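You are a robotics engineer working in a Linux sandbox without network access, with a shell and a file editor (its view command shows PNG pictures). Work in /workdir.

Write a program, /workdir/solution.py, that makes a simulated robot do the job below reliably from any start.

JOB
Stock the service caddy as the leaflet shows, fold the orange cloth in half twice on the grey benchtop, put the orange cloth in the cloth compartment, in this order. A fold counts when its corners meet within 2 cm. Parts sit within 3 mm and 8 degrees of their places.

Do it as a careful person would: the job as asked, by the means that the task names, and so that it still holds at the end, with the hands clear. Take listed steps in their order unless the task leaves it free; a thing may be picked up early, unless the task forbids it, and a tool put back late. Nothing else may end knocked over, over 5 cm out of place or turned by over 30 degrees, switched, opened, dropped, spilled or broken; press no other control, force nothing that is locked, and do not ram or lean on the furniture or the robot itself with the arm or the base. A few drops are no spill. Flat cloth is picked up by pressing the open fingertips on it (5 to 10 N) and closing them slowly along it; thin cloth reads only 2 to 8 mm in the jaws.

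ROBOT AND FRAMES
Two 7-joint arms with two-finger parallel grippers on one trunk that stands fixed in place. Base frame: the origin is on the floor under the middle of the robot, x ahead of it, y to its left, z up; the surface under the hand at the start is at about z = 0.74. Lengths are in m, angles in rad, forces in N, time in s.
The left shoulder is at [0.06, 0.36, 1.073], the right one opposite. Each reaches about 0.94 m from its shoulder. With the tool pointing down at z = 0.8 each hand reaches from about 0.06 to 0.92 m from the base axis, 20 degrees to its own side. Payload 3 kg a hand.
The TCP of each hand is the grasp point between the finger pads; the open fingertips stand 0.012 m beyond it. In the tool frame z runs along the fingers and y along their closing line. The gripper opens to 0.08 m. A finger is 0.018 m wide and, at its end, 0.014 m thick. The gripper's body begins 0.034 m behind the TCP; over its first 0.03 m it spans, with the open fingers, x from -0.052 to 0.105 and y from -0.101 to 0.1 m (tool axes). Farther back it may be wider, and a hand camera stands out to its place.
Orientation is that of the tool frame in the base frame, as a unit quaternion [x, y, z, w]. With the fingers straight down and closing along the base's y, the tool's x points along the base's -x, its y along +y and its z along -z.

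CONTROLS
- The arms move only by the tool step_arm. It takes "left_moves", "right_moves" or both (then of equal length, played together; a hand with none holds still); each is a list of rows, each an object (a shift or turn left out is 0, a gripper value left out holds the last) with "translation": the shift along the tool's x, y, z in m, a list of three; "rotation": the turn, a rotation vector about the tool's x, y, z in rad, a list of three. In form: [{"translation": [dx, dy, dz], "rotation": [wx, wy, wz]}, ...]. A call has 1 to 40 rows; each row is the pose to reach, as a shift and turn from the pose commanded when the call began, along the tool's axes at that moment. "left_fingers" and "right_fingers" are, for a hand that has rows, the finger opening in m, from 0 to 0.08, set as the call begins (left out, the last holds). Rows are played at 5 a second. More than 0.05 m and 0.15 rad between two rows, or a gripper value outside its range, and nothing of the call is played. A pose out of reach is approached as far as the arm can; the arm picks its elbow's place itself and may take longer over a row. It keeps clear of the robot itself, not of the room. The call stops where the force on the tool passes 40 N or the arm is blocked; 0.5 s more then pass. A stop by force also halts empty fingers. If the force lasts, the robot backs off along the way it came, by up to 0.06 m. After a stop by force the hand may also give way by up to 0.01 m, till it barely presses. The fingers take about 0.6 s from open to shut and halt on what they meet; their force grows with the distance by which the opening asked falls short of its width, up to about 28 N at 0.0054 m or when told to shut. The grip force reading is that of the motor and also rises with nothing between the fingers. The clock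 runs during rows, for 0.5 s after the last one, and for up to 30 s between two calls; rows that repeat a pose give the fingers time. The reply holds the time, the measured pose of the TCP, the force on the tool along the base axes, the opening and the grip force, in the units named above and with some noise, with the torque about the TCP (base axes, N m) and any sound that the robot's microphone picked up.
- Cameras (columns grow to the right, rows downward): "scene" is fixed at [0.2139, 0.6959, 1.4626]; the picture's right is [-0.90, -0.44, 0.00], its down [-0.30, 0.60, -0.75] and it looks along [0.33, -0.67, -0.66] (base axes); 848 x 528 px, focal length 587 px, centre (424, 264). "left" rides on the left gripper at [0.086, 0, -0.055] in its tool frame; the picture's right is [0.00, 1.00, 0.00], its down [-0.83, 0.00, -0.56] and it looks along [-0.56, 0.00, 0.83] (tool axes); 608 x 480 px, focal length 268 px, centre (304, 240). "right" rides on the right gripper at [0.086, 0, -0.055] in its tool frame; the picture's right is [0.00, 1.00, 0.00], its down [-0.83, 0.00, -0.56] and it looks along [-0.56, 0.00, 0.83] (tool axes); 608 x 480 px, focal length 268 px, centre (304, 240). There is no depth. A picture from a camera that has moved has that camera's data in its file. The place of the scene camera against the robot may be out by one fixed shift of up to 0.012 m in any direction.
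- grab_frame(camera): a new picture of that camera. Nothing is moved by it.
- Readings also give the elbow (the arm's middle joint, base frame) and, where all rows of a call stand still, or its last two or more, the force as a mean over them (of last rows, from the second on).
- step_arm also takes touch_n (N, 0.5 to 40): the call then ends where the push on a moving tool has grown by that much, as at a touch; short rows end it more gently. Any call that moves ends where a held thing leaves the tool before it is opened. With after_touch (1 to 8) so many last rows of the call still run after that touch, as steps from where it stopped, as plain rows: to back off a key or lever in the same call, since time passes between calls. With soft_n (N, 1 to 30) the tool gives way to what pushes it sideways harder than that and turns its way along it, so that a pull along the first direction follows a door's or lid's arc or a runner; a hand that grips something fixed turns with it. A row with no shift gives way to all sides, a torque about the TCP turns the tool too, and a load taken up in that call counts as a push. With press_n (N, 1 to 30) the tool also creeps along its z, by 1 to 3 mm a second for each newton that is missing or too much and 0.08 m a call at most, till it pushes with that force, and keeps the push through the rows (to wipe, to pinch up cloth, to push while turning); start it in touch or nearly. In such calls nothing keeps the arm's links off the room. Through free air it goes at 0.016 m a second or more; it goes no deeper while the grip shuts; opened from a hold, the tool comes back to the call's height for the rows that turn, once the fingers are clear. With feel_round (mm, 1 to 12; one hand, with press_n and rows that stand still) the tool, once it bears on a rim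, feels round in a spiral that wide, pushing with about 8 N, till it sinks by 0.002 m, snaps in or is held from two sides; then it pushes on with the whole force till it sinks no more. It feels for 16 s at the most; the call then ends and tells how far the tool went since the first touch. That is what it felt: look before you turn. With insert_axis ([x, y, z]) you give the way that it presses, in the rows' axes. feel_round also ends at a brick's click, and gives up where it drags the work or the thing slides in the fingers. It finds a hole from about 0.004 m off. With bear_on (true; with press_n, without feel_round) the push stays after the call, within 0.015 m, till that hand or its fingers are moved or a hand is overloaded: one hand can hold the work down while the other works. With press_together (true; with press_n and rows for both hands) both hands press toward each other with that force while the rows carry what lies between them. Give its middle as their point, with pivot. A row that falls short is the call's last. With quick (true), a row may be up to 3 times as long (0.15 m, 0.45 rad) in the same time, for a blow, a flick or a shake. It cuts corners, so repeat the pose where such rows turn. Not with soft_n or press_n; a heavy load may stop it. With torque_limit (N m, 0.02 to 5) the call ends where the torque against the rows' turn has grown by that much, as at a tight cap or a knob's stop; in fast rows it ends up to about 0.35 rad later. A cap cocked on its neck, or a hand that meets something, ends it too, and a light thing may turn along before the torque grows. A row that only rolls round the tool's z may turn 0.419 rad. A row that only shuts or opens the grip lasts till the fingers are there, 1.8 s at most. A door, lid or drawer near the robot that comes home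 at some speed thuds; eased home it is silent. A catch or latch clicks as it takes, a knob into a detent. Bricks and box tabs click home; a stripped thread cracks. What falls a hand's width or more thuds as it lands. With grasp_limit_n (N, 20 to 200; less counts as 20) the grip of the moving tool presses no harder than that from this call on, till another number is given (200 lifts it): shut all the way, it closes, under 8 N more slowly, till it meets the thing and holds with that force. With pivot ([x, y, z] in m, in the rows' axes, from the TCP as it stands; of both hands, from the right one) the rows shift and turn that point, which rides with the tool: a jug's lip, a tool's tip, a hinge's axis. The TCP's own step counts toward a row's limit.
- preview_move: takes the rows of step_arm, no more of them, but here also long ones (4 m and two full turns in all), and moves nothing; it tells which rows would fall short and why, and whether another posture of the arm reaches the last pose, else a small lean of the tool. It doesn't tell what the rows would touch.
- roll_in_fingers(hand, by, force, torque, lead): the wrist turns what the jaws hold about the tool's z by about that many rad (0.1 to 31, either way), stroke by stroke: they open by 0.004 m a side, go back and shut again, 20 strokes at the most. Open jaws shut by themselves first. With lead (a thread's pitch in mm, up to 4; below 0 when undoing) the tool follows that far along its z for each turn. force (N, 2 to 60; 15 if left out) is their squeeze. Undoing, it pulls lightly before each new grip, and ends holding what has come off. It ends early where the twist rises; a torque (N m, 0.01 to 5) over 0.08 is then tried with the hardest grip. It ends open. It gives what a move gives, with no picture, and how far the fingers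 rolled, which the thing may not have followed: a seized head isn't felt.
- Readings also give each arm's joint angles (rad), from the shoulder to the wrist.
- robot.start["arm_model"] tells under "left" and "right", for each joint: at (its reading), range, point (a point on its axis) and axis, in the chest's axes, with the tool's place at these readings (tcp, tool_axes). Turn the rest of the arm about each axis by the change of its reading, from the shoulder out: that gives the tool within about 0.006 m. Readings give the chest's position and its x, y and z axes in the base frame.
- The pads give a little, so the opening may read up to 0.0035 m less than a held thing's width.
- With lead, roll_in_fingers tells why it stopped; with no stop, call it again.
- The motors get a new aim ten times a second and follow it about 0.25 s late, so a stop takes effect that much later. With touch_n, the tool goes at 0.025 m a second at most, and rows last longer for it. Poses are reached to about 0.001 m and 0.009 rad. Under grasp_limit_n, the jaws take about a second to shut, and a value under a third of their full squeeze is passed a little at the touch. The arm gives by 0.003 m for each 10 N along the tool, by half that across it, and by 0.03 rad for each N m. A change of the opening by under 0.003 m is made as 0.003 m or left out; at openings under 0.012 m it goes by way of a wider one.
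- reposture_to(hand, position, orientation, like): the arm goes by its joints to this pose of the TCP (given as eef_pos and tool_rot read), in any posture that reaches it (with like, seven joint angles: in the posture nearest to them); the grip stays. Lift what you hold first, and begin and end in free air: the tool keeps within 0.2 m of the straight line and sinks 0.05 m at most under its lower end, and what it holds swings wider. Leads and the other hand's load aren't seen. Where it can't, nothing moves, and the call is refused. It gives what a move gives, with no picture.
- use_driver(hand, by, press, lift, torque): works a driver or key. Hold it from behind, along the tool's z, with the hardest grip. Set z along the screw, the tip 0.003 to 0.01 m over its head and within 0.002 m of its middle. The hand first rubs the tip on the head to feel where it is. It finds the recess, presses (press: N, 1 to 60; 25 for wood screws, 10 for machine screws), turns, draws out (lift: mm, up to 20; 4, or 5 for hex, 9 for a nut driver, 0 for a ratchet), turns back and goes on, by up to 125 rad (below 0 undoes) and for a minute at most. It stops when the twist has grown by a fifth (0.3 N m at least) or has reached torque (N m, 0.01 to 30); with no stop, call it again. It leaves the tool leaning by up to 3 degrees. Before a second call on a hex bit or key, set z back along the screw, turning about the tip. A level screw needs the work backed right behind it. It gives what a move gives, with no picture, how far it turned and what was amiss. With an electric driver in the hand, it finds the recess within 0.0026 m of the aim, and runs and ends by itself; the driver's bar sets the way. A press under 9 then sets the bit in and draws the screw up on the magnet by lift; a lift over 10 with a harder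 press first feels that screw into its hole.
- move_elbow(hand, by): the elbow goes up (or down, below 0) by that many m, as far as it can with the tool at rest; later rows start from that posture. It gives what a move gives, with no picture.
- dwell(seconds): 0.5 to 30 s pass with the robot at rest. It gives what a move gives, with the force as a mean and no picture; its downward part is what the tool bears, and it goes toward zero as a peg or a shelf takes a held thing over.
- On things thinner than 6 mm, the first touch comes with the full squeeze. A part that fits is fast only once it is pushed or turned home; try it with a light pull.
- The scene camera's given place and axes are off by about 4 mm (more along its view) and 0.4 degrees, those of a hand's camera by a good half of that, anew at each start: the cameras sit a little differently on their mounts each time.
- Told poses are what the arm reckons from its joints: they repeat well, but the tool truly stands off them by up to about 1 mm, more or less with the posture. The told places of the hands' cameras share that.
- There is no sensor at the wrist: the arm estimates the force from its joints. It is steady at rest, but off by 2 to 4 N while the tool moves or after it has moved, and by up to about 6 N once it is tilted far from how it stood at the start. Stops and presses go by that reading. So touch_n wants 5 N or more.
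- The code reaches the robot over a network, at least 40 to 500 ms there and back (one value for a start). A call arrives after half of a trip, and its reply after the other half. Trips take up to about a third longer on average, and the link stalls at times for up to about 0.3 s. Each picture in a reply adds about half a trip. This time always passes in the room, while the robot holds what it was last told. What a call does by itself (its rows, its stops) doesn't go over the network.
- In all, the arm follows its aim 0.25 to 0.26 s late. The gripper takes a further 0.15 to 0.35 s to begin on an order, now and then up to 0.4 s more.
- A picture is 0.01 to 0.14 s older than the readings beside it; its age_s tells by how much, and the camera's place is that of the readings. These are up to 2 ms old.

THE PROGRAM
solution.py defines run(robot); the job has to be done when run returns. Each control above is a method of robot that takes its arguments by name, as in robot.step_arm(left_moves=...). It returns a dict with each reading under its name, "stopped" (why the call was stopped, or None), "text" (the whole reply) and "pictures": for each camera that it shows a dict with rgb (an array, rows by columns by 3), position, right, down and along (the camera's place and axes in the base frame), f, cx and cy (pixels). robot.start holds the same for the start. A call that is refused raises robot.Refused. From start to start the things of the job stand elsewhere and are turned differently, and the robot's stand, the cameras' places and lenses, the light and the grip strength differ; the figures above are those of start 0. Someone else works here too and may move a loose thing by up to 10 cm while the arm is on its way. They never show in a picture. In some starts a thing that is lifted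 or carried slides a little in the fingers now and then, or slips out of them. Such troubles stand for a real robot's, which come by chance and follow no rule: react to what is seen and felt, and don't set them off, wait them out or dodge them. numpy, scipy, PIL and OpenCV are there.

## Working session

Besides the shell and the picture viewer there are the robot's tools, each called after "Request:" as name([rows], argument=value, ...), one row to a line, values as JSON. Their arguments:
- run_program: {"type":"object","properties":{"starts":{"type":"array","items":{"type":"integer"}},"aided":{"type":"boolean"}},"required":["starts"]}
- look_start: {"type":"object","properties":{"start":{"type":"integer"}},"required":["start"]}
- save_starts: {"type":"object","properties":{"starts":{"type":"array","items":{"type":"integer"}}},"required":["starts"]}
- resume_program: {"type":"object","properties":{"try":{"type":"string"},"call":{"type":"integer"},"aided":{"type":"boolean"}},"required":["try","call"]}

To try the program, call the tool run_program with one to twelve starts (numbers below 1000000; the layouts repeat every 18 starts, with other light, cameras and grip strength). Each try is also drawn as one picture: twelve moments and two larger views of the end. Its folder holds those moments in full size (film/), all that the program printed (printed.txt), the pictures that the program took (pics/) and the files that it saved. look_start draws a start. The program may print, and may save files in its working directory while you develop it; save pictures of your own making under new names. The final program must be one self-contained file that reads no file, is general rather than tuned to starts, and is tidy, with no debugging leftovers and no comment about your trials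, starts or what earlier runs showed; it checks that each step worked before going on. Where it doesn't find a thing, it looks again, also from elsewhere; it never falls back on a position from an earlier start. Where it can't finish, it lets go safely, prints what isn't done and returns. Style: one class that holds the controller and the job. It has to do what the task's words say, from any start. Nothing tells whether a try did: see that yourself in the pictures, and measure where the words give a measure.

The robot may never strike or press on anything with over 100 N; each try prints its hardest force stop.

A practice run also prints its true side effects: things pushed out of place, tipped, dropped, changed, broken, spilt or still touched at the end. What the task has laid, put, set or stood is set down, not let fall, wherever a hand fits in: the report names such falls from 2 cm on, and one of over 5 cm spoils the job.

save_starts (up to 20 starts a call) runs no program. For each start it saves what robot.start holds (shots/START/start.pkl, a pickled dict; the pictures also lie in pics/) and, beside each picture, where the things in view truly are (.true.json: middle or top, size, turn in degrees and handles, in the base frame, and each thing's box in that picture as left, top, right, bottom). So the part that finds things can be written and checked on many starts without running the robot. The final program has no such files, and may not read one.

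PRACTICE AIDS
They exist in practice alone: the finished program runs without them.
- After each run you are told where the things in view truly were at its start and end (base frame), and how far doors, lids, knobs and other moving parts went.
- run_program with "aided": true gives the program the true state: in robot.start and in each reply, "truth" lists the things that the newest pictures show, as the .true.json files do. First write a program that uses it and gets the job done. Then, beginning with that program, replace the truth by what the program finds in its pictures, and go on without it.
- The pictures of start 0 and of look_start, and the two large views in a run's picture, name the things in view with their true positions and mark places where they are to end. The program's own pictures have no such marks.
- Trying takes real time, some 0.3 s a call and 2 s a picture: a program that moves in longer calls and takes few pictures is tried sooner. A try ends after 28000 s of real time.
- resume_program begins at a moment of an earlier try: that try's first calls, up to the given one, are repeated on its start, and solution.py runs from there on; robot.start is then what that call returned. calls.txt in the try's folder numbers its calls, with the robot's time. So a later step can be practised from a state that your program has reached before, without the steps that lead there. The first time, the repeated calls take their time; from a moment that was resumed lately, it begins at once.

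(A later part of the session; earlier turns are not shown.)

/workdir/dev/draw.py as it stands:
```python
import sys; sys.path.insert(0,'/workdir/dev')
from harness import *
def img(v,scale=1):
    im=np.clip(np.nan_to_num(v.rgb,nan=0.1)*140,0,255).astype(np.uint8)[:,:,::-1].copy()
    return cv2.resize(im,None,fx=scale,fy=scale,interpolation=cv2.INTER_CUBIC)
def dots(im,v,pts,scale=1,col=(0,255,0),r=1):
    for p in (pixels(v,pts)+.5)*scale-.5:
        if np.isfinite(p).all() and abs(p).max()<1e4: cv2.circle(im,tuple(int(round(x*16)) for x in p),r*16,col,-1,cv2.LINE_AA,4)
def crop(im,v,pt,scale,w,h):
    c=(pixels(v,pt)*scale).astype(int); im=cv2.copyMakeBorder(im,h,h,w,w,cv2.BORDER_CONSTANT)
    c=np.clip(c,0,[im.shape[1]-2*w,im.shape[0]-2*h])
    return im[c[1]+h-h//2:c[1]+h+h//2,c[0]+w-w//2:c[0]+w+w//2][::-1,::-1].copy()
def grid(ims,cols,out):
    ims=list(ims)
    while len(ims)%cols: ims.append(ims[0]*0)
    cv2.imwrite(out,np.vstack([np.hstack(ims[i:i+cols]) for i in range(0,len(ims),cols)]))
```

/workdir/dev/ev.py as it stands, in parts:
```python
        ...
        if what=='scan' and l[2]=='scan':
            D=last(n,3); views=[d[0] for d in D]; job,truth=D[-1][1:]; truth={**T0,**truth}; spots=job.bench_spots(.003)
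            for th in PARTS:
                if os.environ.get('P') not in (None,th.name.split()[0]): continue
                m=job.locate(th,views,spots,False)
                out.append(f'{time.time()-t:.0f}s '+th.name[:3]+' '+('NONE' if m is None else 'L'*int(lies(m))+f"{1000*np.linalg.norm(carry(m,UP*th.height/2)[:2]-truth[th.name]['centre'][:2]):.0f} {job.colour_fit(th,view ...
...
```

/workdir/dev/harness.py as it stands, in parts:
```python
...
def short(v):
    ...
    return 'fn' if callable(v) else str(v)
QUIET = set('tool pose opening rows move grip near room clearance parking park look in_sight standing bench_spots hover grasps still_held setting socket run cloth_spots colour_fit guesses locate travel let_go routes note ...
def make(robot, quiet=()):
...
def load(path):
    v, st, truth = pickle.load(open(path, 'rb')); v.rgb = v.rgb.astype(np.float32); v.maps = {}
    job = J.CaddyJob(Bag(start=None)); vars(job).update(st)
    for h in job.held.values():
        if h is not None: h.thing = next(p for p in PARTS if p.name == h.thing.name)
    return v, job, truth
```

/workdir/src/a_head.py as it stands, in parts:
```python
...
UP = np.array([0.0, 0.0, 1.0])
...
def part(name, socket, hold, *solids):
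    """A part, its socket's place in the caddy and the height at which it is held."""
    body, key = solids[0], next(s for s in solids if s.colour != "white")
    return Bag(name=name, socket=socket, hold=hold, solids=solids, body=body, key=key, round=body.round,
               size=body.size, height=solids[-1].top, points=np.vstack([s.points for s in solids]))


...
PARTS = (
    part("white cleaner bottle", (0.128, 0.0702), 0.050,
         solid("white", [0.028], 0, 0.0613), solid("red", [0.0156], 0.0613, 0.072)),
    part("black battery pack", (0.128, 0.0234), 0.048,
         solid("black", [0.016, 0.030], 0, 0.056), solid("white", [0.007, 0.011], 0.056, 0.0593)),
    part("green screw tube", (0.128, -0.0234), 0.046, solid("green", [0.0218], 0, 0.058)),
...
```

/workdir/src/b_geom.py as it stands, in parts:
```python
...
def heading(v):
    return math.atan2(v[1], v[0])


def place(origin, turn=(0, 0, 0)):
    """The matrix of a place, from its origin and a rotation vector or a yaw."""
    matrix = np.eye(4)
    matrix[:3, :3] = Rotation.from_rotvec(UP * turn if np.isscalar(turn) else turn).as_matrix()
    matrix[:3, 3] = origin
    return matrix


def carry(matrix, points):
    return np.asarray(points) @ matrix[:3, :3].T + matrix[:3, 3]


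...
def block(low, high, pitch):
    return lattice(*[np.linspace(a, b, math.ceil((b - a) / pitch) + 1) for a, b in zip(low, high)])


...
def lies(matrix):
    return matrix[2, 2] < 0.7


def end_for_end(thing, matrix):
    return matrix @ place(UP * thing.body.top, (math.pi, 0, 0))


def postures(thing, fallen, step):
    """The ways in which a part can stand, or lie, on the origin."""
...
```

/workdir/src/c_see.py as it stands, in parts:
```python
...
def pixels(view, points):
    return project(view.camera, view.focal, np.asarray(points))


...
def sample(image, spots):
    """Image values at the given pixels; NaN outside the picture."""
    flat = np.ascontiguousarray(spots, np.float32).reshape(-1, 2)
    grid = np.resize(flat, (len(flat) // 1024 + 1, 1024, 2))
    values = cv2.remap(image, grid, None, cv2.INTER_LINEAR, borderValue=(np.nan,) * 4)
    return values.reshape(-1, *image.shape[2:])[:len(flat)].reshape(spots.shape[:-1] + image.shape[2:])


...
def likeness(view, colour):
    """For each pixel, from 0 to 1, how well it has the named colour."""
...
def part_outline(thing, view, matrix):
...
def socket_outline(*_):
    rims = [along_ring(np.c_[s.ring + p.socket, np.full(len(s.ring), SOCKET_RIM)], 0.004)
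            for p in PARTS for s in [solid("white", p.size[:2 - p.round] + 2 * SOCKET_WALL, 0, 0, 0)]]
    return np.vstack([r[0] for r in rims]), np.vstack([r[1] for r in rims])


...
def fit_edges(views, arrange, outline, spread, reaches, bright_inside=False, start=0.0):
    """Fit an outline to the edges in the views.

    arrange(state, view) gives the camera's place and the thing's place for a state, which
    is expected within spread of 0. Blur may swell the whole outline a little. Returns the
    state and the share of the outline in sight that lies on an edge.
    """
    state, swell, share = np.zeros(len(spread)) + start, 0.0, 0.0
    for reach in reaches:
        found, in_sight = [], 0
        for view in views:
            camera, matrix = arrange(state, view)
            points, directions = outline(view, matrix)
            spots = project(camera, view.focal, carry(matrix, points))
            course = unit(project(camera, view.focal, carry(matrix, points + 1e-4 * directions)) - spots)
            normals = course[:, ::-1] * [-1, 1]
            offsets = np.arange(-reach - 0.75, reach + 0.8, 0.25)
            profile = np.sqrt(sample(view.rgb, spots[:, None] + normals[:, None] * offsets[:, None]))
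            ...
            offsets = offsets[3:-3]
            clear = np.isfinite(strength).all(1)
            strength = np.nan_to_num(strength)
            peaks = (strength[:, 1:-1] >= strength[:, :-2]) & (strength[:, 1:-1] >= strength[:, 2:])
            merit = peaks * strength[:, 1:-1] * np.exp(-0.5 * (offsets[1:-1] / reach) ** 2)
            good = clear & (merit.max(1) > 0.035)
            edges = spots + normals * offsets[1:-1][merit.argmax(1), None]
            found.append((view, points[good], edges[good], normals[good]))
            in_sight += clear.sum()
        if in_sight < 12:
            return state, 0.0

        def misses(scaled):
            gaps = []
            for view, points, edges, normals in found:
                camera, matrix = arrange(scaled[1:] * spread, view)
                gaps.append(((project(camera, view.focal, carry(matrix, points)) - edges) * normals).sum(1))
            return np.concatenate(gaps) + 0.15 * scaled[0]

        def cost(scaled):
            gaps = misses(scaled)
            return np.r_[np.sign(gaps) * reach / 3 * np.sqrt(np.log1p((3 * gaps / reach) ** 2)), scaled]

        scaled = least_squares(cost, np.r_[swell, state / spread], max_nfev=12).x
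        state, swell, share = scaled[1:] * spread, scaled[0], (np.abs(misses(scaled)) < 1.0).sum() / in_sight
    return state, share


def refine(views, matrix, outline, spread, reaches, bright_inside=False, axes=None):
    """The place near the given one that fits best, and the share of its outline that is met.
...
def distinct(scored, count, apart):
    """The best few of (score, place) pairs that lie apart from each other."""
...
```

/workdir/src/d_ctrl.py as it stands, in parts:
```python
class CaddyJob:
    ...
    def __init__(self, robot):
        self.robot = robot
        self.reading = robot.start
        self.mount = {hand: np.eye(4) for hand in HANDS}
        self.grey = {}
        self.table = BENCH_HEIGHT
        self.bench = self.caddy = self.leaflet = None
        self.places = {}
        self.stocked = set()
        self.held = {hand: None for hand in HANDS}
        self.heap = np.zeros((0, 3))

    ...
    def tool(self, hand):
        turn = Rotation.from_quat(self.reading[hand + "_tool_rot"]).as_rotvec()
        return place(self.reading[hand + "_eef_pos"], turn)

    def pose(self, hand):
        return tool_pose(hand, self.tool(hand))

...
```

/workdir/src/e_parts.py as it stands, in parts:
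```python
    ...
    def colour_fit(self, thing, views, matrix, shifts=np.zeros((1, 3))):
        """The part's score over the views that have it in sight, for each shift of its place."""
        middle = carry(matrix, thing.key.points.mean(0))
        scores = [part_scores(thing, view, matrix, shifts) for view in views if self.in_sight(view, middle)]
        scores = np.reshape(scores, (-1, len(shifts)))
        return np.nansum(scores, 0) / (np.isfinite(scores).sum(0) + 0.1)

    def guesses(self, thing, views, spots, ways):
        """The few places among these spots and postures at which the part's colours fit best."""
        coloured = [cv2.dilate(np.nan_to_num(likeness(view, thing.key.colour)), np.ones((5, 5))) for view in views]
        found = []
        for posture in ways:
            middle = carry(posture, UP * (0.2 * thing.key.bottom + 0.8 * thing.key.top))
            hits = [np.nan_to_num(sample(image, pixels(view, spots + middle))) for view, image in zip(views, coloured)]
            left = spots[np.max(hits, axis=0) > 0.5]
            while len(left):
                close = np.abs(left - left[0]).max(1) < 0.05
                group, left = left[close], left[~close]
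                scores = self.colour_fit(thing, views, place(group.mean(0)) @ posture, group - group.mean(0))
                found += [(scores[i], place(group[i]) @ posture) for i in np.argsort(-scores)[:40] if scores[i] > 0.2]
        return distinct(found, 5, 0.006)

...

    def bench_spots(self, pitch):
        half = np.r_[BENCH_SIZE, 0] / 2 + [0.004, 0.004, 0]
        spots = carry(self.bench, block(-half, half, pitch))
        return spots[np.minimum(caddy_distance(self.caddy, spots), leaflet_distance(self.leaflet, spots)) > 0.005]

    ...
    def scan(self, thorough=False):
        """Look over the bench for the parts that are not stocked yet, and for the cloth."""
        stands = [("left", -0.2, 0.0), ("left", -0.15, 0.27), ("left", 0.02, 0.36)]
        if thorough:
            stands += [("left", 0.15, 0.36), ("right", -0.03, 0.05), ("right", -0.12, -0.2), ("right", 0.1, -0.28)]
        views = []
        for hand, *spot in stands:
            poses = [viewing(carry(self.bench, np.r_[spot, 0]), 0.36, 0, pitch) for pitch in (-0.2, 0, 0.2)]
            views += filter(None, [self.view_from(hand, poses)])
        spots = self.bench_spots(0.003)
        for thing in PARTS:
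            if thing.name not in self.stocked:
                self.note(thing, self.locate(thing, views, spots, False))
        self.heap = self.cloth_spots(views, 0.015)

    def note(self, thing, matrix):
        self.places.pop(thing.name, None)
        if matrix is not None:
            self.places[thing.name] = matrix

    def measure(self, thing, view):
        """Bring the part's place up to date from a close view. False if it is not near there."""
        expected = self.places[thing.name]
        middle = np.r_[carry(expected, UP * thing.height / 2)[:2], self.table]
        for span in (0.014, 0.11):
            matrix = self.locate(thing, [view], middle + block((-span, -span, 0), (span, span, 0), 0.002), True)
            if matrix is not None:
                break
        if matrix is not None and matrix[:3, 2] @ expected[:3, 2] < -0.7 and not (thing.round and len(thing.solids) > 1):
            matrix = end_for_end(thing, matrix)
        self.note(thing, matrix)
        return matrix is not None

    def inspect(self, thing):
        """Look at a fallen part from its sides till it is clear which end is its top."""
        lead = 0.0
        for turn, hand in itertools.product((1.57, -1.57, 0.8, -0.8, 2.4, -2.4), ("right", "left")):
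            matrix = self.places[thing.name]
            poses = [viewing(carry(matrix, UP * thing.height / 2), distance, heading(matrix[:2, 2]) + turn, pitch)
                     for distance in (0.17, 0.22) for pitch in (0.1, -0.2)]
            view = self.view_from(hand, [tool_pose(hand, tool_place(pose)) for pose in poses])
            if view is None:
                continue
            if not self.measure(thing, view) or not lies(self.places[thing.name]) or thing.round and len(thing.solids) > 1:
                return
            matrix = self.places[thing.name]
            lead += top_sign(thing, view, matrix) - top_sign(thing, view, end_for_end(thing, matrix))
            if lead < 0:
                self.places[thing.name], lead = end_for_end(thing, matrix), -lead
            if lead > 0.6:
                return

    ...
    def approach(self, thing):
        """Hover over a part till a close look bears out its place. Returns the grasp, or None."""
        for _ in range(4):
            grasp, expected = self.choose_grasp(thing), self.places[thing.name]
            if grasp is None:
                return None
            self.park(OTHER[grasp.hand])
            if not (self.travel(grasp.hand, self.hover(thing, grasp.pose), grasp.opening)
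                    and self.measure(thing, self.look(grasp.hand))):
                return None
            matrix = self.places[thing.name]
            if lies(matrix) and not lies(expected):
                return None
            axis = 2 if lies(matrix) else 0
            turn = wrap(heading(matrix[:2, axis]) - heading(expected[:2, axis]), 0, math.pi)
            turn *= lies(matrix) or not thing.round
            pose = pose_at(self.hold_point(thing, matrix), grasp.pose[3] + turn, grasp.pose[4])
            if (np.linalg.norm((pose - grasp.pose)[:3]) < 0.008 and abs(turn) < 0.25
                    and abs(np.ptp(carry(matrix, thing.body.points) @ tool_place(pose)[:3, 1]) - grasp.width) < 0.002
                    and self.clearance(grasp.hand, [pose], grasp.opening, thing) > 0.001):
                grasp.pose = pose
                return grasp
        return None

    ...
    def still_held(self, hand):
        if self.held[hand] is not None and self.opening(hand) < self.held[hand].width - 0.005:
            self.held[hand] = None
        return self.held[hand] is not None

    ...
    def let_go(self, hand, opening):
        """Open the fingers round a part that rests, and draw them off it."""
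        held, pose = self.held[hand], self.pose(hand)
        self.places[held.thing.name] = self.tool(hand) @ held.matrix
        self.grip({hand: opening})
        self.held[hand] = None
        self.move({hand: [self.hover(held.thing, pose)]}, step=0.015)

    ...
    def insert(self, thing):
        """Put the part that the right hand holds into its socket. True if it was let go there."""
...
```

```bash
cd /workdir; cat > dev/dm.py <<'E'
"""dm.py part view.pkl ... : draw guesses of measure"""
from draw import *
ims=[]
for a in sys.argv[1:]:
    nm,p=a.split(':'); th=next(t for t in PARTS if t.name.startswith(nm)); v,job,truth=load(p)
    e=job.places[th.name]; T=truth.get(th.name); mid=np.r_[carry(e,UP*th.height/2)[:2],job.table]; print(p,short(e),T and (T['centre'],T['yaw'],T['tilt']))
    for fallen in ([True] if lies(e) else [False]):
        for g in job.guesses(th,[v],mid+block((-.014,-.014,0),(.014,.014,0),.002),postures(th,fallen,math.pi/12)):
            M,sh=refine([v],g,lambda v,m:part_outline(th,v,m),(.002,.002,.002*fallen,0,0,0 if th.round and not fallen else .25),(4,2.5,1.5))
            print('  ',short(g),job.colour_fit(th,[v],g).round(2),short(M),round(sh,2),job.colour_fit(th,[v],M).round(2))
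    job.measure(th,v); M=job.places.get(th.name,e); c=carry(M,UP*th.height/2)
    im=img(v,2.5); dots(im,v,carry(M,part_outline(th,v,M)[0]),2.5); ims.append(crop(im,v,c,2.5,300,400))
    im=cv2.resize(cv2.cvtColor((np.nan_to_num(likeness(v,th.key.colour),nan=.3)*255).astype(np.uint8),cv2.COLOR_GRAY2BGR),None,fx=2.5,fy=2.5); ims.append(crop(im,v,c,2.5,300,400))
grid(ims,4,'/tmp/a.png')
E
python dev/dm.py black:runs/009_start5/views/0043.pkl yellow:runs/009_start12/views/0097.pkl
```

```text
runs/009_start5/views/0043.pkl [[0.6973 0.2547 0.7411] yaw 2.9 tilt 0.0] ([0.698, 0.254, 0.769], 89.0, 0)
   [[0.6973 0.2627 0.7411] yaw 0.0 tilt 0.0] [0.71] [[0.6976 0.2582 0.7411] yaw 0.2 tilt 0.0] 0.79 [0.62]
   [[0.6973 0.2567 0.7411] yaw 0.0 tilt 0.0] [0.61] [[0.6978 0.254  0.7411] yaw -2.0 tilt 0.0] 0.79 [0.6]
   [[0.7013 0.2507 0.7411] yaw 15.0 tilt 0.0] [0.58] [[0.7006 0.2516 0.7411] yaw 8.3 tilt 0.0] 0.69 [0.61]
   [[0.6973 0.2687 0.7411] yaw 0.0 tilt 0.0] [0.58] [[0.6975 0.261  0.7411] yaw 0.9 tilt 0.0] 0.78 [0.7]
   [[0.7013 0.2407 0.7411] yaw 0.0 tilt 0.0] [0.58] [[0.7019 0.2424 0.7411] yaw 8.3 tilt 0.0] 0.4 [0.56]
runs/009_start12/views/0097.pkl [[0.6994 0.0967 0.7408] yaw 0.0 tilt 0.0] ([0.705, 0.097, 0.76], -39.0, 0)
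   [[0.7014 0.0987 0.7408] yaw 0.0 tilt 0.0] [0.79] [[0.6997 0.099  0.7408] yaw 0.0 tilt 0.0] 0.52 [0.73]
   [[0.6954 0.1007 0.7408] yaw 0.0 tilt 0.0] [0.7] [[0.6983 0.0999 0.7408] yaw 0.0 tilt 0.0] 0.27 [0.72]
   [[0.7114 0.0907 0.7408] yaw 0.0 tilt 0.0] [0.67] [[0.7101 0.0915 0.7408] yaw 0.0 tilt 0.0] 0.35 [0.61]
   [[0.7074 0.0967 0.7408] yaw 0.0 tilt 0.0] [0.63] [[0.7074 0.0944 0.7408] yaw 0.0 tilt 0.0] 0.38 [0.65]
```

View /tmp/a.png

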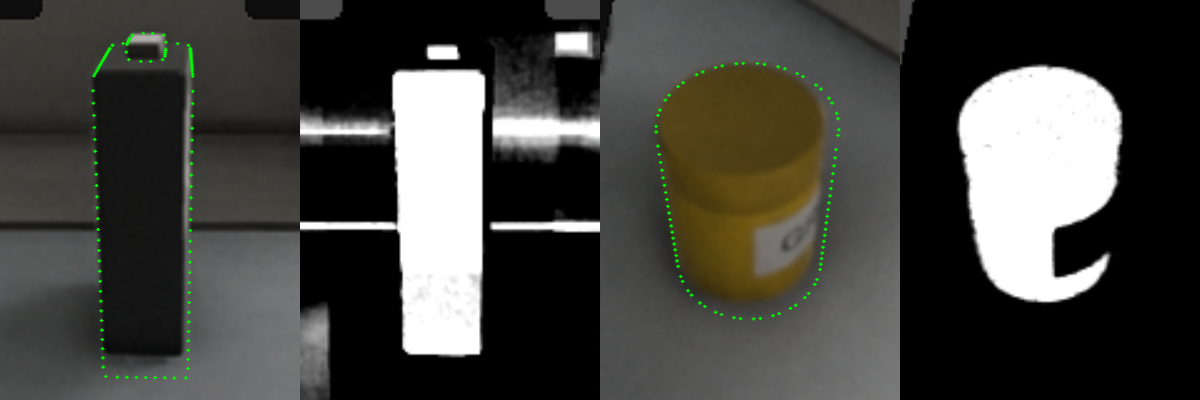

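```bash
cd /workdir; awk '$1>=94 && $1<=112' runs/009_start12/log.txt | cut -c1-200; ls runs/009_start12/pics | sed -n 1,200p | grep -A3 -B3 "^09[67]\|^097" | head; python - <<'E'
import sys; sys.path.insert(0,'dev')
from draw import *
import json,glob
v,job,truth=load('runs/009_start12/views/0097.pkl'); print(v.focal, np.linalg.inv(job.tool('left'))@v.told, truth[PARTS[4].name])
for f in sorted(glob.glob('runs/009_start12/pics/*left.json'))[-8:]:
    d=json.load(open(f)); print(f,{k:d[k] for k in d if k in('age_s','position','f','t')})
E
```

```text
  94  190.1 seated brown -> True TRUE off [ 1.3 -0.7 -0.8] yaw -61.0 tilt 0 
  94  190.1 stock brown -> None  
  94  190.1 >> stock yellow
  94  190.1 >> pick yellow
  94  190.1 choose_grasp yellow -> {hand=left pose=[0.6994, 0.0967, 0.7768, -0.758, 0.0, 0.0] opening=0.0469 width=0.0309 cost=0.6773 final=False}  
  95  194.6   . 15r r[0.3811, -0.6438, 1.0016] w0.0328 F[-1.3, -0.2, -0.9]   
  96  199.5   . 15r l[0.6992, 0.097, 0.8093] w0.0472 F[3.1, -1.1, 1.4] {'left_fingers': 0.0469}  
  97  199.5 measure yellow [[0.6994 0.0967 0.7408] yaw 0.0 tilt 0.0] -> [[0.6997 0.099  0.7408] yaw 0.0 tilt 0.0] ERR [-5.3  2. ]  
  98  201.8   . 3r l[0.7002, 0.0976, 0.798] w0.0472 F[3.7, 2.8, 1.5]   
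  99  203.5   . 5r l[0.6993, 0.099, 0.7771] w0.0472 F[2.4, -0.5, 0.5] {'touch_n': 10}  
 100  205.6   . 5r l[0.6992, 0.0992, 0.7772] w0.0296 F[3.0, -0.4, -0.4] {'left_fingers': 0.0}  
 100  205.6 pick yellow -> {hand=left pose=[0.6997, 0.099, 0.7768, -0.758, 0.0, 0.0] opening=0.0469 width=0.0309 cost=0.6773 final=False}  
 100  205.6 >> set_aside left
 100  205.6 free_spot left -> ([0.3183, 0.0649, 0.7408], -0.5110)  
 101  209.5   . 15r l[0.3171, 0.0643, 0.8063] w0.0296 F[1.3, -0.3, -0.9]   
 102  209.5 measure_held left -> True inhand [-0.0093  0.0001  0.0426] lean 0.006 ERR [ 2.2 -2.  -6.3] ttilt 0 
 103  210.9   . 2r l[0.3116, 0.0691, 0.792] w0.0296 F[1.3, 0.1, 3.1]   
 104  212.3   . 4r l[0.3105, 0.0693, 0.7817] w0.0296 F[2.6, 0.2, 0.3] {'touch_n': 6}  
 105  214.4   . 5r l[0.3103, 0.069, 0.7817] w0.0468 F[1.9, 0.6, 1.8] {'left_fingers': 0.0469}  
 106  215.7   . 3r l[0.3103, 0.0698, 0.8126] w0.0468 F[2.5, 0.1, 0.4]   
 106  215.7 set_aside left -> None  
 106  215.7 >> pick yellow
 106  215.7 choose_grasp yellow -> {hand=right pose=[0.3185, 0.065, 0.7751, 0.6146, 0.0, 0.0] opening=0.0469 width=0.0309 cost=0.0157 final=True}  
 107  219.0   . 13r l[0.3795, 0.4698, 1.0011] w0.0468 F[2.2, 0.6, 2.3]   
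 108  224.5   . 21r r[0.319, 0.0647, 0.8064] w0.0468 F[-0.7, 0.3, -0.3] {'right_fingers': 0.0469}  
 109  224.5 measure yellow [[0.3187 0.065  0.7391] yaw 14.2 tilt 0.4] -> [[0.3119 0.0598 0.7408] yaw 0.0 tilt 0.0] ERR [-0.1 -0.2]  
 109  224.5 choose_grasp yellow -> {hand=right pose=[0.3119, 0.0598, 0.7768, 0.6183, 0.0, 0.0] opening=0.0469 width=0.0309 cost=0.0000 final=True}  
 110  226.1   . 3r r[0.3118, 0.0604, 0.8078] w0.0468 F[-0.3, 0.1, -0.6] {'right_fingers': 0.0469}  
 111  226.1 measure yellow [[0.3119 0.0598 0.7408] yaw 0.0 tilt 0.0] -> [[0.3115 0.0598 0.7408] yaw 0.0 tilt 0.0] ERR [-0.5 -0.2]  
 112  227.7   . 3r r[0.3116, 0.0593, 0.7981] w0.0468 F[-0.8, -0.2, 0.3]   
[268.4 303.5 239.5] [[ 0.0025 -0.8278 -0.5611  0.0858]
 [ 1.      0.0021  0.0015 -0.0012]
 [-0.0001 -0.5611  0.8278 -0.0542]
 [ 0.      0.      0.      1.    ]] {'name': 'yellow grease pot', 'centre': [0.705, 0.097, 0.76], 'size': [0.031, 0.031, 0.04], 'yaw': -39.0, 'tilt': 0, 'foot_top_z': [0.74, 0.78]}
runs/009_start12/pics/073_left.json {'position': [0.2768, -0.2239, 1.0954], 'f': 268.4, 'age_s': 0.043}
runs/009_start12/pics/076_left.json {'position': [0.3241, 0.046, 1.0938], 'f': 268.4, 'age_s': 0.031}
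runs/009_start12/pics/078_left.json {'position': [0.4953, 0.1357, 1.0938], 'f': 268.4, 'age_s': 0.044}
runs/009_start12/pics/086_left.json {'position': [0.2719, -0.2242, 1.0923], 'f': 268.4, 'age_s': 0.023}
runs/009_start12/pics/089_left.json {'position': [0.3248, 0.0469, 1.094], 'f': 268.4, 'age_s': 0.048}
runs/009_start12/pics/091_left.json {'position': [0.4947, 0.1354, 1.0942], 'f': 268.4, 'age_s': 0.028}
runs/009_start12/pics/124_left.json {'position': [0.6358, 0.1556, 0.8627], 'f': 268.4, 'age_s': 0.055}
runs/009_start12/pics/130_left.json {'position': [0.2414, 0.1054, 0.8606], 'f': 268.4, 'age_s': 0.028}
```

```bash
cd /workdir; cat > dev/t7.py <<'E'
from draw import *
import glob
run=sys.argv[1]; hand=sys.argv[2]
D=[load(p) for p in sorted(glob.glob(f'runs/{run}/views/*.pkl'))]
views=[]
for (v,job,truth),p in zip(D,sorted(glob.glob(f'runs/{run}/views/*.pkl'))):
    if v.hand!=hand or job.bench is None: continue
    n=int(p[-8:-4])
    if n<=21:
        w=Bag(**vars(v)); w.M=place(np.r_[truth['service caddy']['centre'][:2],.74]); w.th=None; views.append(w)
    else:
        for th in PARTS:
            T=truth.get(th.name)
            if T and T['tilt']<1 and np.linalg.norm(v.camera[:3,3]-T['centre'])<.2 and T['centre'][1]>job.caddy[1,3]+.1 and 60<pixels(v,T['centre'])[0]<550 and 60<pixels(v,T['centre'])[1]<350:
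                w=Bag(**vars(v)); w.M=place(np.r_[T['centre'][:2],T['centre'][2]-th.height/2],np.radians(T['yaw']-90)); w.th=th; views.append(w)
print(len(views),1000*job.mount[hand][:3,3],1000*Rotation.from_matrix(job.mount[hand][:3,:3]).as_rotvec())
f0=views[0].focal.copy()
for fs in (0,.03):
    def arrange(s,v):
        v.focal=f0*[1+s[6],1,1]; v.camera=v.told@place(s[:3],s[3:6]); return v.camera,v.M
    out=lambda v,m: socket_outline() if v.th is None else part_outline(v.th,v,m)
    s,sh=fit_edges(views,arrange,out,np.array([.005,.005,.01,.005,.005,.005,fs+1e-6]),(12,8,5,3,2,2))
    print((1000*s).round(1),sh)
E
python dev/t7.py 009_start12 left; python dev/t7.py 009_start12 right; python dev/t7.py 009_start0 left;  python dev/t7.py 009_start0 right; python dev/t7.py 009_start16 left; python dev/t7.py 009_start4 left
```

```text
4 [ 1.2783 -2.5931  3.4868] [ 1.5058 -0.0281  1.1876]
[ 3.2 -1.2 -4.4  6.5 -9.4  4.7  0. ] 0.8404802744425386
[ 3.3 -1.1 -5.3  7.6 -9.6  4.4  7.2] 0.8284734133790738
21 [-0.5431 -0.4668  3.6116] [1.213  1.0981 0.1924]
[-0.6 -0.9  3.  -1.6  0.6  0.4  0. ] 0.8046787968808021
[-0.7 -0.7  1.4  0.7  1.5  0.5 13. ] 0.8209509658246656
13 [ 1.1015  2.6119 -4.0337] [-0.7889  2.6963 -1.4778]
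[ 2.1  1.2 -6.8 -0.5  3.9 -5.3  0. ] 0.882962962962963
[ 2.1  1.3 -6.9 -0.3  3.9 -5.4  0.9] 0.8903703703703704
17 [-0.6263 -0.9712  5.1733] [-0.6569 -1.5975 -0.9514]
[ 0.6 -2.4  5.1 -6.5 -4.2 -1.5  0. ] 0.741439205955335
[ 0.6 -2.3  5.4 -6.2 -4.5 -1.6 -1.7] 0.7334987593052109
13 [-4.8242 -0.8164 -1.5966] [ 2.1404 -2.8285  0.7113]
[-2.8 -1.7 -4.6  2.  -5.8 -0.3  0. ] 0.8030605455755156
[-2.8 -1.7 -5.3  2.1 -6.3 -0.4  6. ] 0.8075898801597869
6 [-0.695  -0.3917  1.5856] [0.9835 0.9023 0.97  ]
[-1.2 -1.1  0.6  0.   1.7 -1.4  0. ] 0.7593659942363112
[-1.1 -0.9 -0.3  1.5  1.4 -1.4  7.6] 0.7550432276657061
```

```bash
cd /workdir; python - <<'E'
s=open('src/c_see.py').read()
s=s.replace("""    state and the share of the outline in sight that lies on an edge.
""","""    state and the share of the outline in sight that lies on an edge, with short sides
    counting as much as long ones.
""")
s=s.replace("found, in_sight = [], 0","found, in_sight, weights = [], [], []")
s=s.replace("""            in_sight += clear.sum()
        if in_sight < 12:
            return state, 0.0
""","""            weight = clear.sum() / (8 + (np.maximum(normals @ normals[clear].T, 0) ** 8).sum(1))
            in_sight += list(weight[clear])
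            weights += list(weight[good])
        if len(in_sight) < 12:
            return state, 0.0
""")
s=s.replace("""        state, swell, share = scaled[1:] * spread, scaled[0], (np.abs(misses(scaled)) < 1.0).sum() / in_sight
""","""        state, swell = scaled[1:] * spread, scaled[0]
        share = np.dot(np.abs(misses(scaled)) < 1.0, weights) / sum(in_sight)
""")
open('src/c_see.py','w').write(s)
s=open('src/e_parts.py').read()
a=s.index("    def guesses("); b=s.index("    def bench_spots(")
s=s[:a]+'''    def doubt(self, thing, spots):
        """What counts against finding the part at each spot: far from where it was, or seen empty."""
        def distance(point):
            return np.linalg.norm((spots - point)[..., :2], axis=-1)

        far = 0.5 * np.clip(distance(self.last_seen[thing.name]) - 0.1, 0, 0.5) if thing.name in self.last_seen else 0
        return far + sum(0.15 * (distance(point) < 0.035) for name, point in self.refuted if name == thing.name)

    def guesses(self, thing, views, spots, ways):
        """The few places among these spots and postures at which the part's colours fit best."""
        coloured = [cv2.dilate(np.nan_to_num(likeness(view, thing.key.colour)), np.ones((5, 5))) for view in views]
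        found = []
        for posture in ways:
            middle = carry(posture, UP * (0.2 * thing.key.bottom + 0.8 * thing.key.top))
            hits = [np.nan_to_num(sample(image, pixels(view, spots + middle))) for view, image in zip(views, coloured)]
            left = spots[np.max(hits, axis=0) > 0.5]
            while len(left):
                close = np.abs(left - left[0]).max(1) < 0.05
                group, left = left[close], left[~close]
                scores = self.colour_fit(thing, views, place(group.mean(0)) @ posture, group - group.mean(0))
                scores -= self.doubt(thing, group)
                found += [(scores[i], place(group[i]) @ posture) for i in np.argsort(-scores)[:40] if scores[i] > 0.1]
        return distinct(found, 5, 0.006)

    def locate(self, thing, views, spots, expected=None):
        """The place that suits the part's colours and edges best; None if none does.

        With an expected place the views are close ones. After a mishap the part may have fallen.
        """
        best, best_place, close = 1.0, None, expected is not None
        for fallen in (False, True)[:1 + self.mishap]:
            spread = (0.002, 0.002, 0.002 * fallen, 0, 0, 0 if thing.round and not fallen else 0.25)
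            guesses = self.guesses(thing, views, spots, postures(thing, fallen, math.pi / (12 if close else 8)))
            if close and lies(expected) == fallen:
                guesses.append(expected if fallen else place(np.r_[expected[:2, 3], self.table], heading(expected[:2, 0])))
            for guess in guesses:
                matrix, share = refine(views, guess, lambda v, m: part_outline(thing, v, m), spread,
                                       (6, 4, 2.5, 1.5) if close else (2, 1.5))
                colours = self.colour_fit(thing, views, matrix)[0]
                merit = colours + share - 0.08 * fallen - (0 if close else self.doubt(thing, matrix[:3, 3]))
                if colours > 0.25 and merit > best:
                    best, best_place = merit, matrix
                if best > 1.7:
                    return best_place
        return best_place

'''+s[b:]
s=s.replace("self.note(thing, self.locate(thing, views, spots, False))","self.note(thing, self.locate(thing, views, spots))")
s=s.replace("""        spots = self.bench_spots(0.003)
        for thing""","""        spots = self.bench_spots(0.003)
        self.mishap |= thorough
        for thing""")
s=s.replace("""        if matrix is not None:
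            self.places[thing.name] = matrix

""","""        if matrix is not None:
            self.places[thing.name] = matrix
            self.last_seen.setdefault(thing.name, matrix[:3, 3])

""")
s=s.replace("block((-span, -span, 0), (span, span, 0), 0.002), True)\n            if matrix is not None:\n                break\n        if matrix is not None and matrix[:3, 2] @ expected[:3, 2] < -0.7 and not (thing.round and len(thing.solids) > 1):\n            matrix = end_for_end(thing, matrix)\n",
"block((-span, -span, 0), (span, span, 0), 0.002), expected)\n            if matrix is not None:\n                break\n        else:\n            self.refuted.append((thing.name, middle))\n        if matrix is not None and matrix[:3, 2] @ expected[:3, 2] < -0.7 and not thing.bottle:\n            matrix = end_for_end(thing, matrix)\n")
s=s.replace("or thing.round and len(thing.solids) > 1:","or thing.bottle:")
s=s.replace("""            self.held[hand] = None
        return self.held[hand] is not None""","""            self.last_seen[self.held[hand].thing.name] = self.pose(hand)[:3]
            self.held[hand], self.mishap = None, True
        return self.held[hand] is not None""")
s=s.replace("""        self.places[held.thing.name] = self.tool(hand) @ held.matrix
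""","""        self.places[held.thing.name] = self.tool(hand) @ held.matrix
        self.last_seen[held.thing.name] = pose[:3]
""")
s=s.replace("""            if grasp is None:
                self.note(thing, None)
""","""            if grasp is None:
                self.note(thing, None)
                self.mishap = True
""")
open('src/e_parts.py','w').write(s)
s=open('src/a_head.py').read()
s=s.replace("size=body.size, height","bottle=body.round and len(solids) > 1, size=body.size,\n               height")
open('src/a_head.py','w').write(s)
s=open('src/d_ctrl.py').read()
s=s.replace("        self.places = {}\n","        self.places, self.last_seen, self.refuted = {}, {}, []\n        self.mishap = False\n")
open('src/d_ctrl.py','w').write(s)
s=open('dev/ev.py').read()
s=s.replace("job.locate(th,views,spots,False)","job.locate(th,views,spots)")
s=s.replace("spots=job.bench_spots(.003)\n","spots=job.bench_spots(.003); job.mishap=n>30\n            if job.mishap and 'P' in os.environ: job.last_seen[PARTS[1].name]=np.array(truth[PARTS[1].name]['centre'])+[.05,.05,0]\n")
open('dev/ev.py','w').write(s)
E
sed -i "s/routes note hold_point/routes doubt note hold_point/" dev/harness.py
dev/build.sh; python dev/ev.py survey '009*';python dev/ev.py scan '009_start1*'; ALL=1 P=black python dev/ev.py scan '009_start5' 008_start12;  python dev/ev.py measure '009_start12' 009_start5 009_start16
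```

```text
009_start0 caddy [-2.  1.] 0.99 leaf [-3. -3.] 0.58 bench [ 0.64  -0.081] 0.81 2.4s
009_start12 caddy [-2.  1.] 1.00 leaf [ 1. -1.] 0.73 bench [ 0.539 -0.224] 0.68 2.3s
009_start16 caddy [2. 3.] 1.00 leaf [4. 3.] 0.89 bench [ 0.694 -0.071] 0.75 2.5s
009_start4 caddy [ 0. -3.] 1.00 leaf [ 2. -2.] 0.83 bench [ 0.541 -0.124] 0.79 2.4s
009_start5 caddy [2. 4.] 1.00 leaf [-1.  3.] 0.56 bench [ 0.541 -0.121] 0.66 2.4s
009_start9 caddy [-6. -1.] 1.00 leaf [-2. -2.] 0.91 bench [ 0.637 -0.126] 0.65 2.3s
009_start12 0s whi 1 0.87; 1s bla 2 0.53; 2s gre 1 0.80; 2s bro 2 0.55; 2s yel 6 0.64; 2s pur 2 0.76; 2s blu 3 0.65; 2s red 3 0.80
009_start16 0s whi 3 0.93; 2s bla 3 0.73; 2s gre 2 0.86; 2s bro 3 0.73; 2s yel 1 0.79; 3s pur 3 0.84; 3s blu 3 0.81; 3s red 4 0.84
008_start12 1s bla 2 0.45; 5s bla L2 0.62; 5s bla L2 0.62; 5s bla L2 0.63; 5s bla L1 0.61; 5s bla L2 0.60; 5s bla L2 0.61
009_start5 1s bla 1 0.64; 5s bla L2 0.66
009_start12 whi30 [-0.3  0.2] 0.91; bla42 [-0.2 -0.6]0 0.80; bla52 [ 0.1 -0.7]-0 0.76; bla62 [ 0.1 -0.6]0 0.72; gre72 [-0.7 -0.7] 0.82; bro84 [-0.7 -0.1] 0.67; yel97 [-1.3 -0.3] 0.77; yel109 [-0.2 -0.3] 0.81; yel111 [-1.  -0.6] 0.80; pur123 [-0.4 -0.6]1 0.90; blu135 [-0.5 -0.2]0 0.83; red147 [-0.4 -0.5]-1 0.91
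009_start16 whi29 [ 0.3 -2.1] 0.91; whi41 [ 0.4 -1.6] 0.91; bla53 [-0.4 -2.1]0 0.61; bla63 [-0.6 -1.7]0 0.62; bla73 [-0.5 -2.2]-0 0.62; bla83 [-0.2 -2. ]-1 0.70; gre95 [-0.3 -1.9] 0.79; bro108 [-0.4 -1.3] 0.66; bro120 [-0. -2.] 0.85; yel147 [-2.4 -1. ] 0.68; yel159 [-0.3 -1.9] 0.79; pur171 [ 0.6 -2.4]0 0.82; blu184 [-0.2 -1.6]-0 0.72; red196 [ 1.3 -2.9]-1 0.90
009_start5 whi30 [-0.2  0.3] 0.71; bla43 [0.1 0. ]-0 0.60; bla55 [0.4 0.5]-0 0.72; gre70 [0.1 0.2] 0.87; bro82 [-0.2  0. ] 0.63; yel94 [ 0.1 -0. ] 0.79; pur106 [-0.1 -0.2]0 0.90; blu118 [ 1.3 -1.1]0 0.82; red130 [-0.2 -0.8]2 0.90
```

```bash
cd /workdir; cat > dev/sum.py <<'E'
"""sum.py runglob: one line per run of notable events"""
import sys,glob,re,os
for run in sorted(sum([glob.glob('/workdir/runs/'+g) for g in sys.argv[1:]],[])):
    if not os.path.exists(run+'/log.txt'): continue
    ev=[]; 
    for l in open(run+'/log.txt'):
        w=l.split()
        if len(w)<4 or not w[0].isdigit():
            if 'Error' in l: ev.append(l.strip()[:80])
            continue
        n=w[0]
        if w[2]=='>>' and w[3]=='stock': ev.append('|'+w[4][:3])
        elif w[2]=='>>' and w[3]=='scan' and int(n)>32: ev.append(f'scan{n}')
        elif w[2]=='>>' and w[3]=='set_aside': ev.append('aside')
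        elif 'held thing left' in l: ev.append(f'SLIP{n}')
        elif 'STOP' in l and 'changed by' not in l: ev.append(f'STOP{n}:'+l.split('STOP')[1][:22].strip())
        elif w[2]=='find_leaflet' : ev.append('lf'+re.findall(r'([\d.]+)\)',l)[-1][:4])
        elif w[2]=='calibrate' and float(l.split('->')[1].split()[0])<.9: ev.append('cal'+l.split('->')[1].split()[0])
        elif w[2]=='seated' and '-> False' in l: ev.append(f'UNSEATED{n}')
        elif w[2]=='insert' and '-> False' in l: ev.append(f'noins{n}')
        elif w[2]=='pick' and '-> None' in l: ev.append(f'nopick{n}')
        elif w[2]=='inspect': ev.append(f'insp{n}')
        elif w[2] in('measure','measure_held') and 'ERR' in l:
            e=[float(x) for x in re.findall(r'-?\d+\.\d*',l.split('ERR')[1].split(']')[0])]
            if max(map(abs,e))>3: ev.append(f'{w[2][-4:]}{n}:{max(map(abs,e)):.0f}mm')
            if w[2]=='measure_held':
                h=[float(x) for x in re.findall(r'-?\d+\.\d*',l.split('inhand')[1].split('ERR')[0])]
                if abs(h[0])>.004 or abs(h[3])>.05: ev.append(f'slid{n}')
        last=w
    print(run.split('/')[-1],f't={last[1]}',' '.join(ev))
E
python dev/sum.py '009*'
```

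```text
Traceback (most recent call last):
  File "/workdir/dev/sum.py", line 18, in <module>
    elif w[2]=='calibrate' and float(l.split('->')[1].split()[0])<.9: ev.append('cal'+l.split('->')[1].split()[0])
                               ~~~~~^^^^^^^^^^^^^^^^^^^^^^^^^^^^^
ValueError: could not convert string to float: 'True'
```

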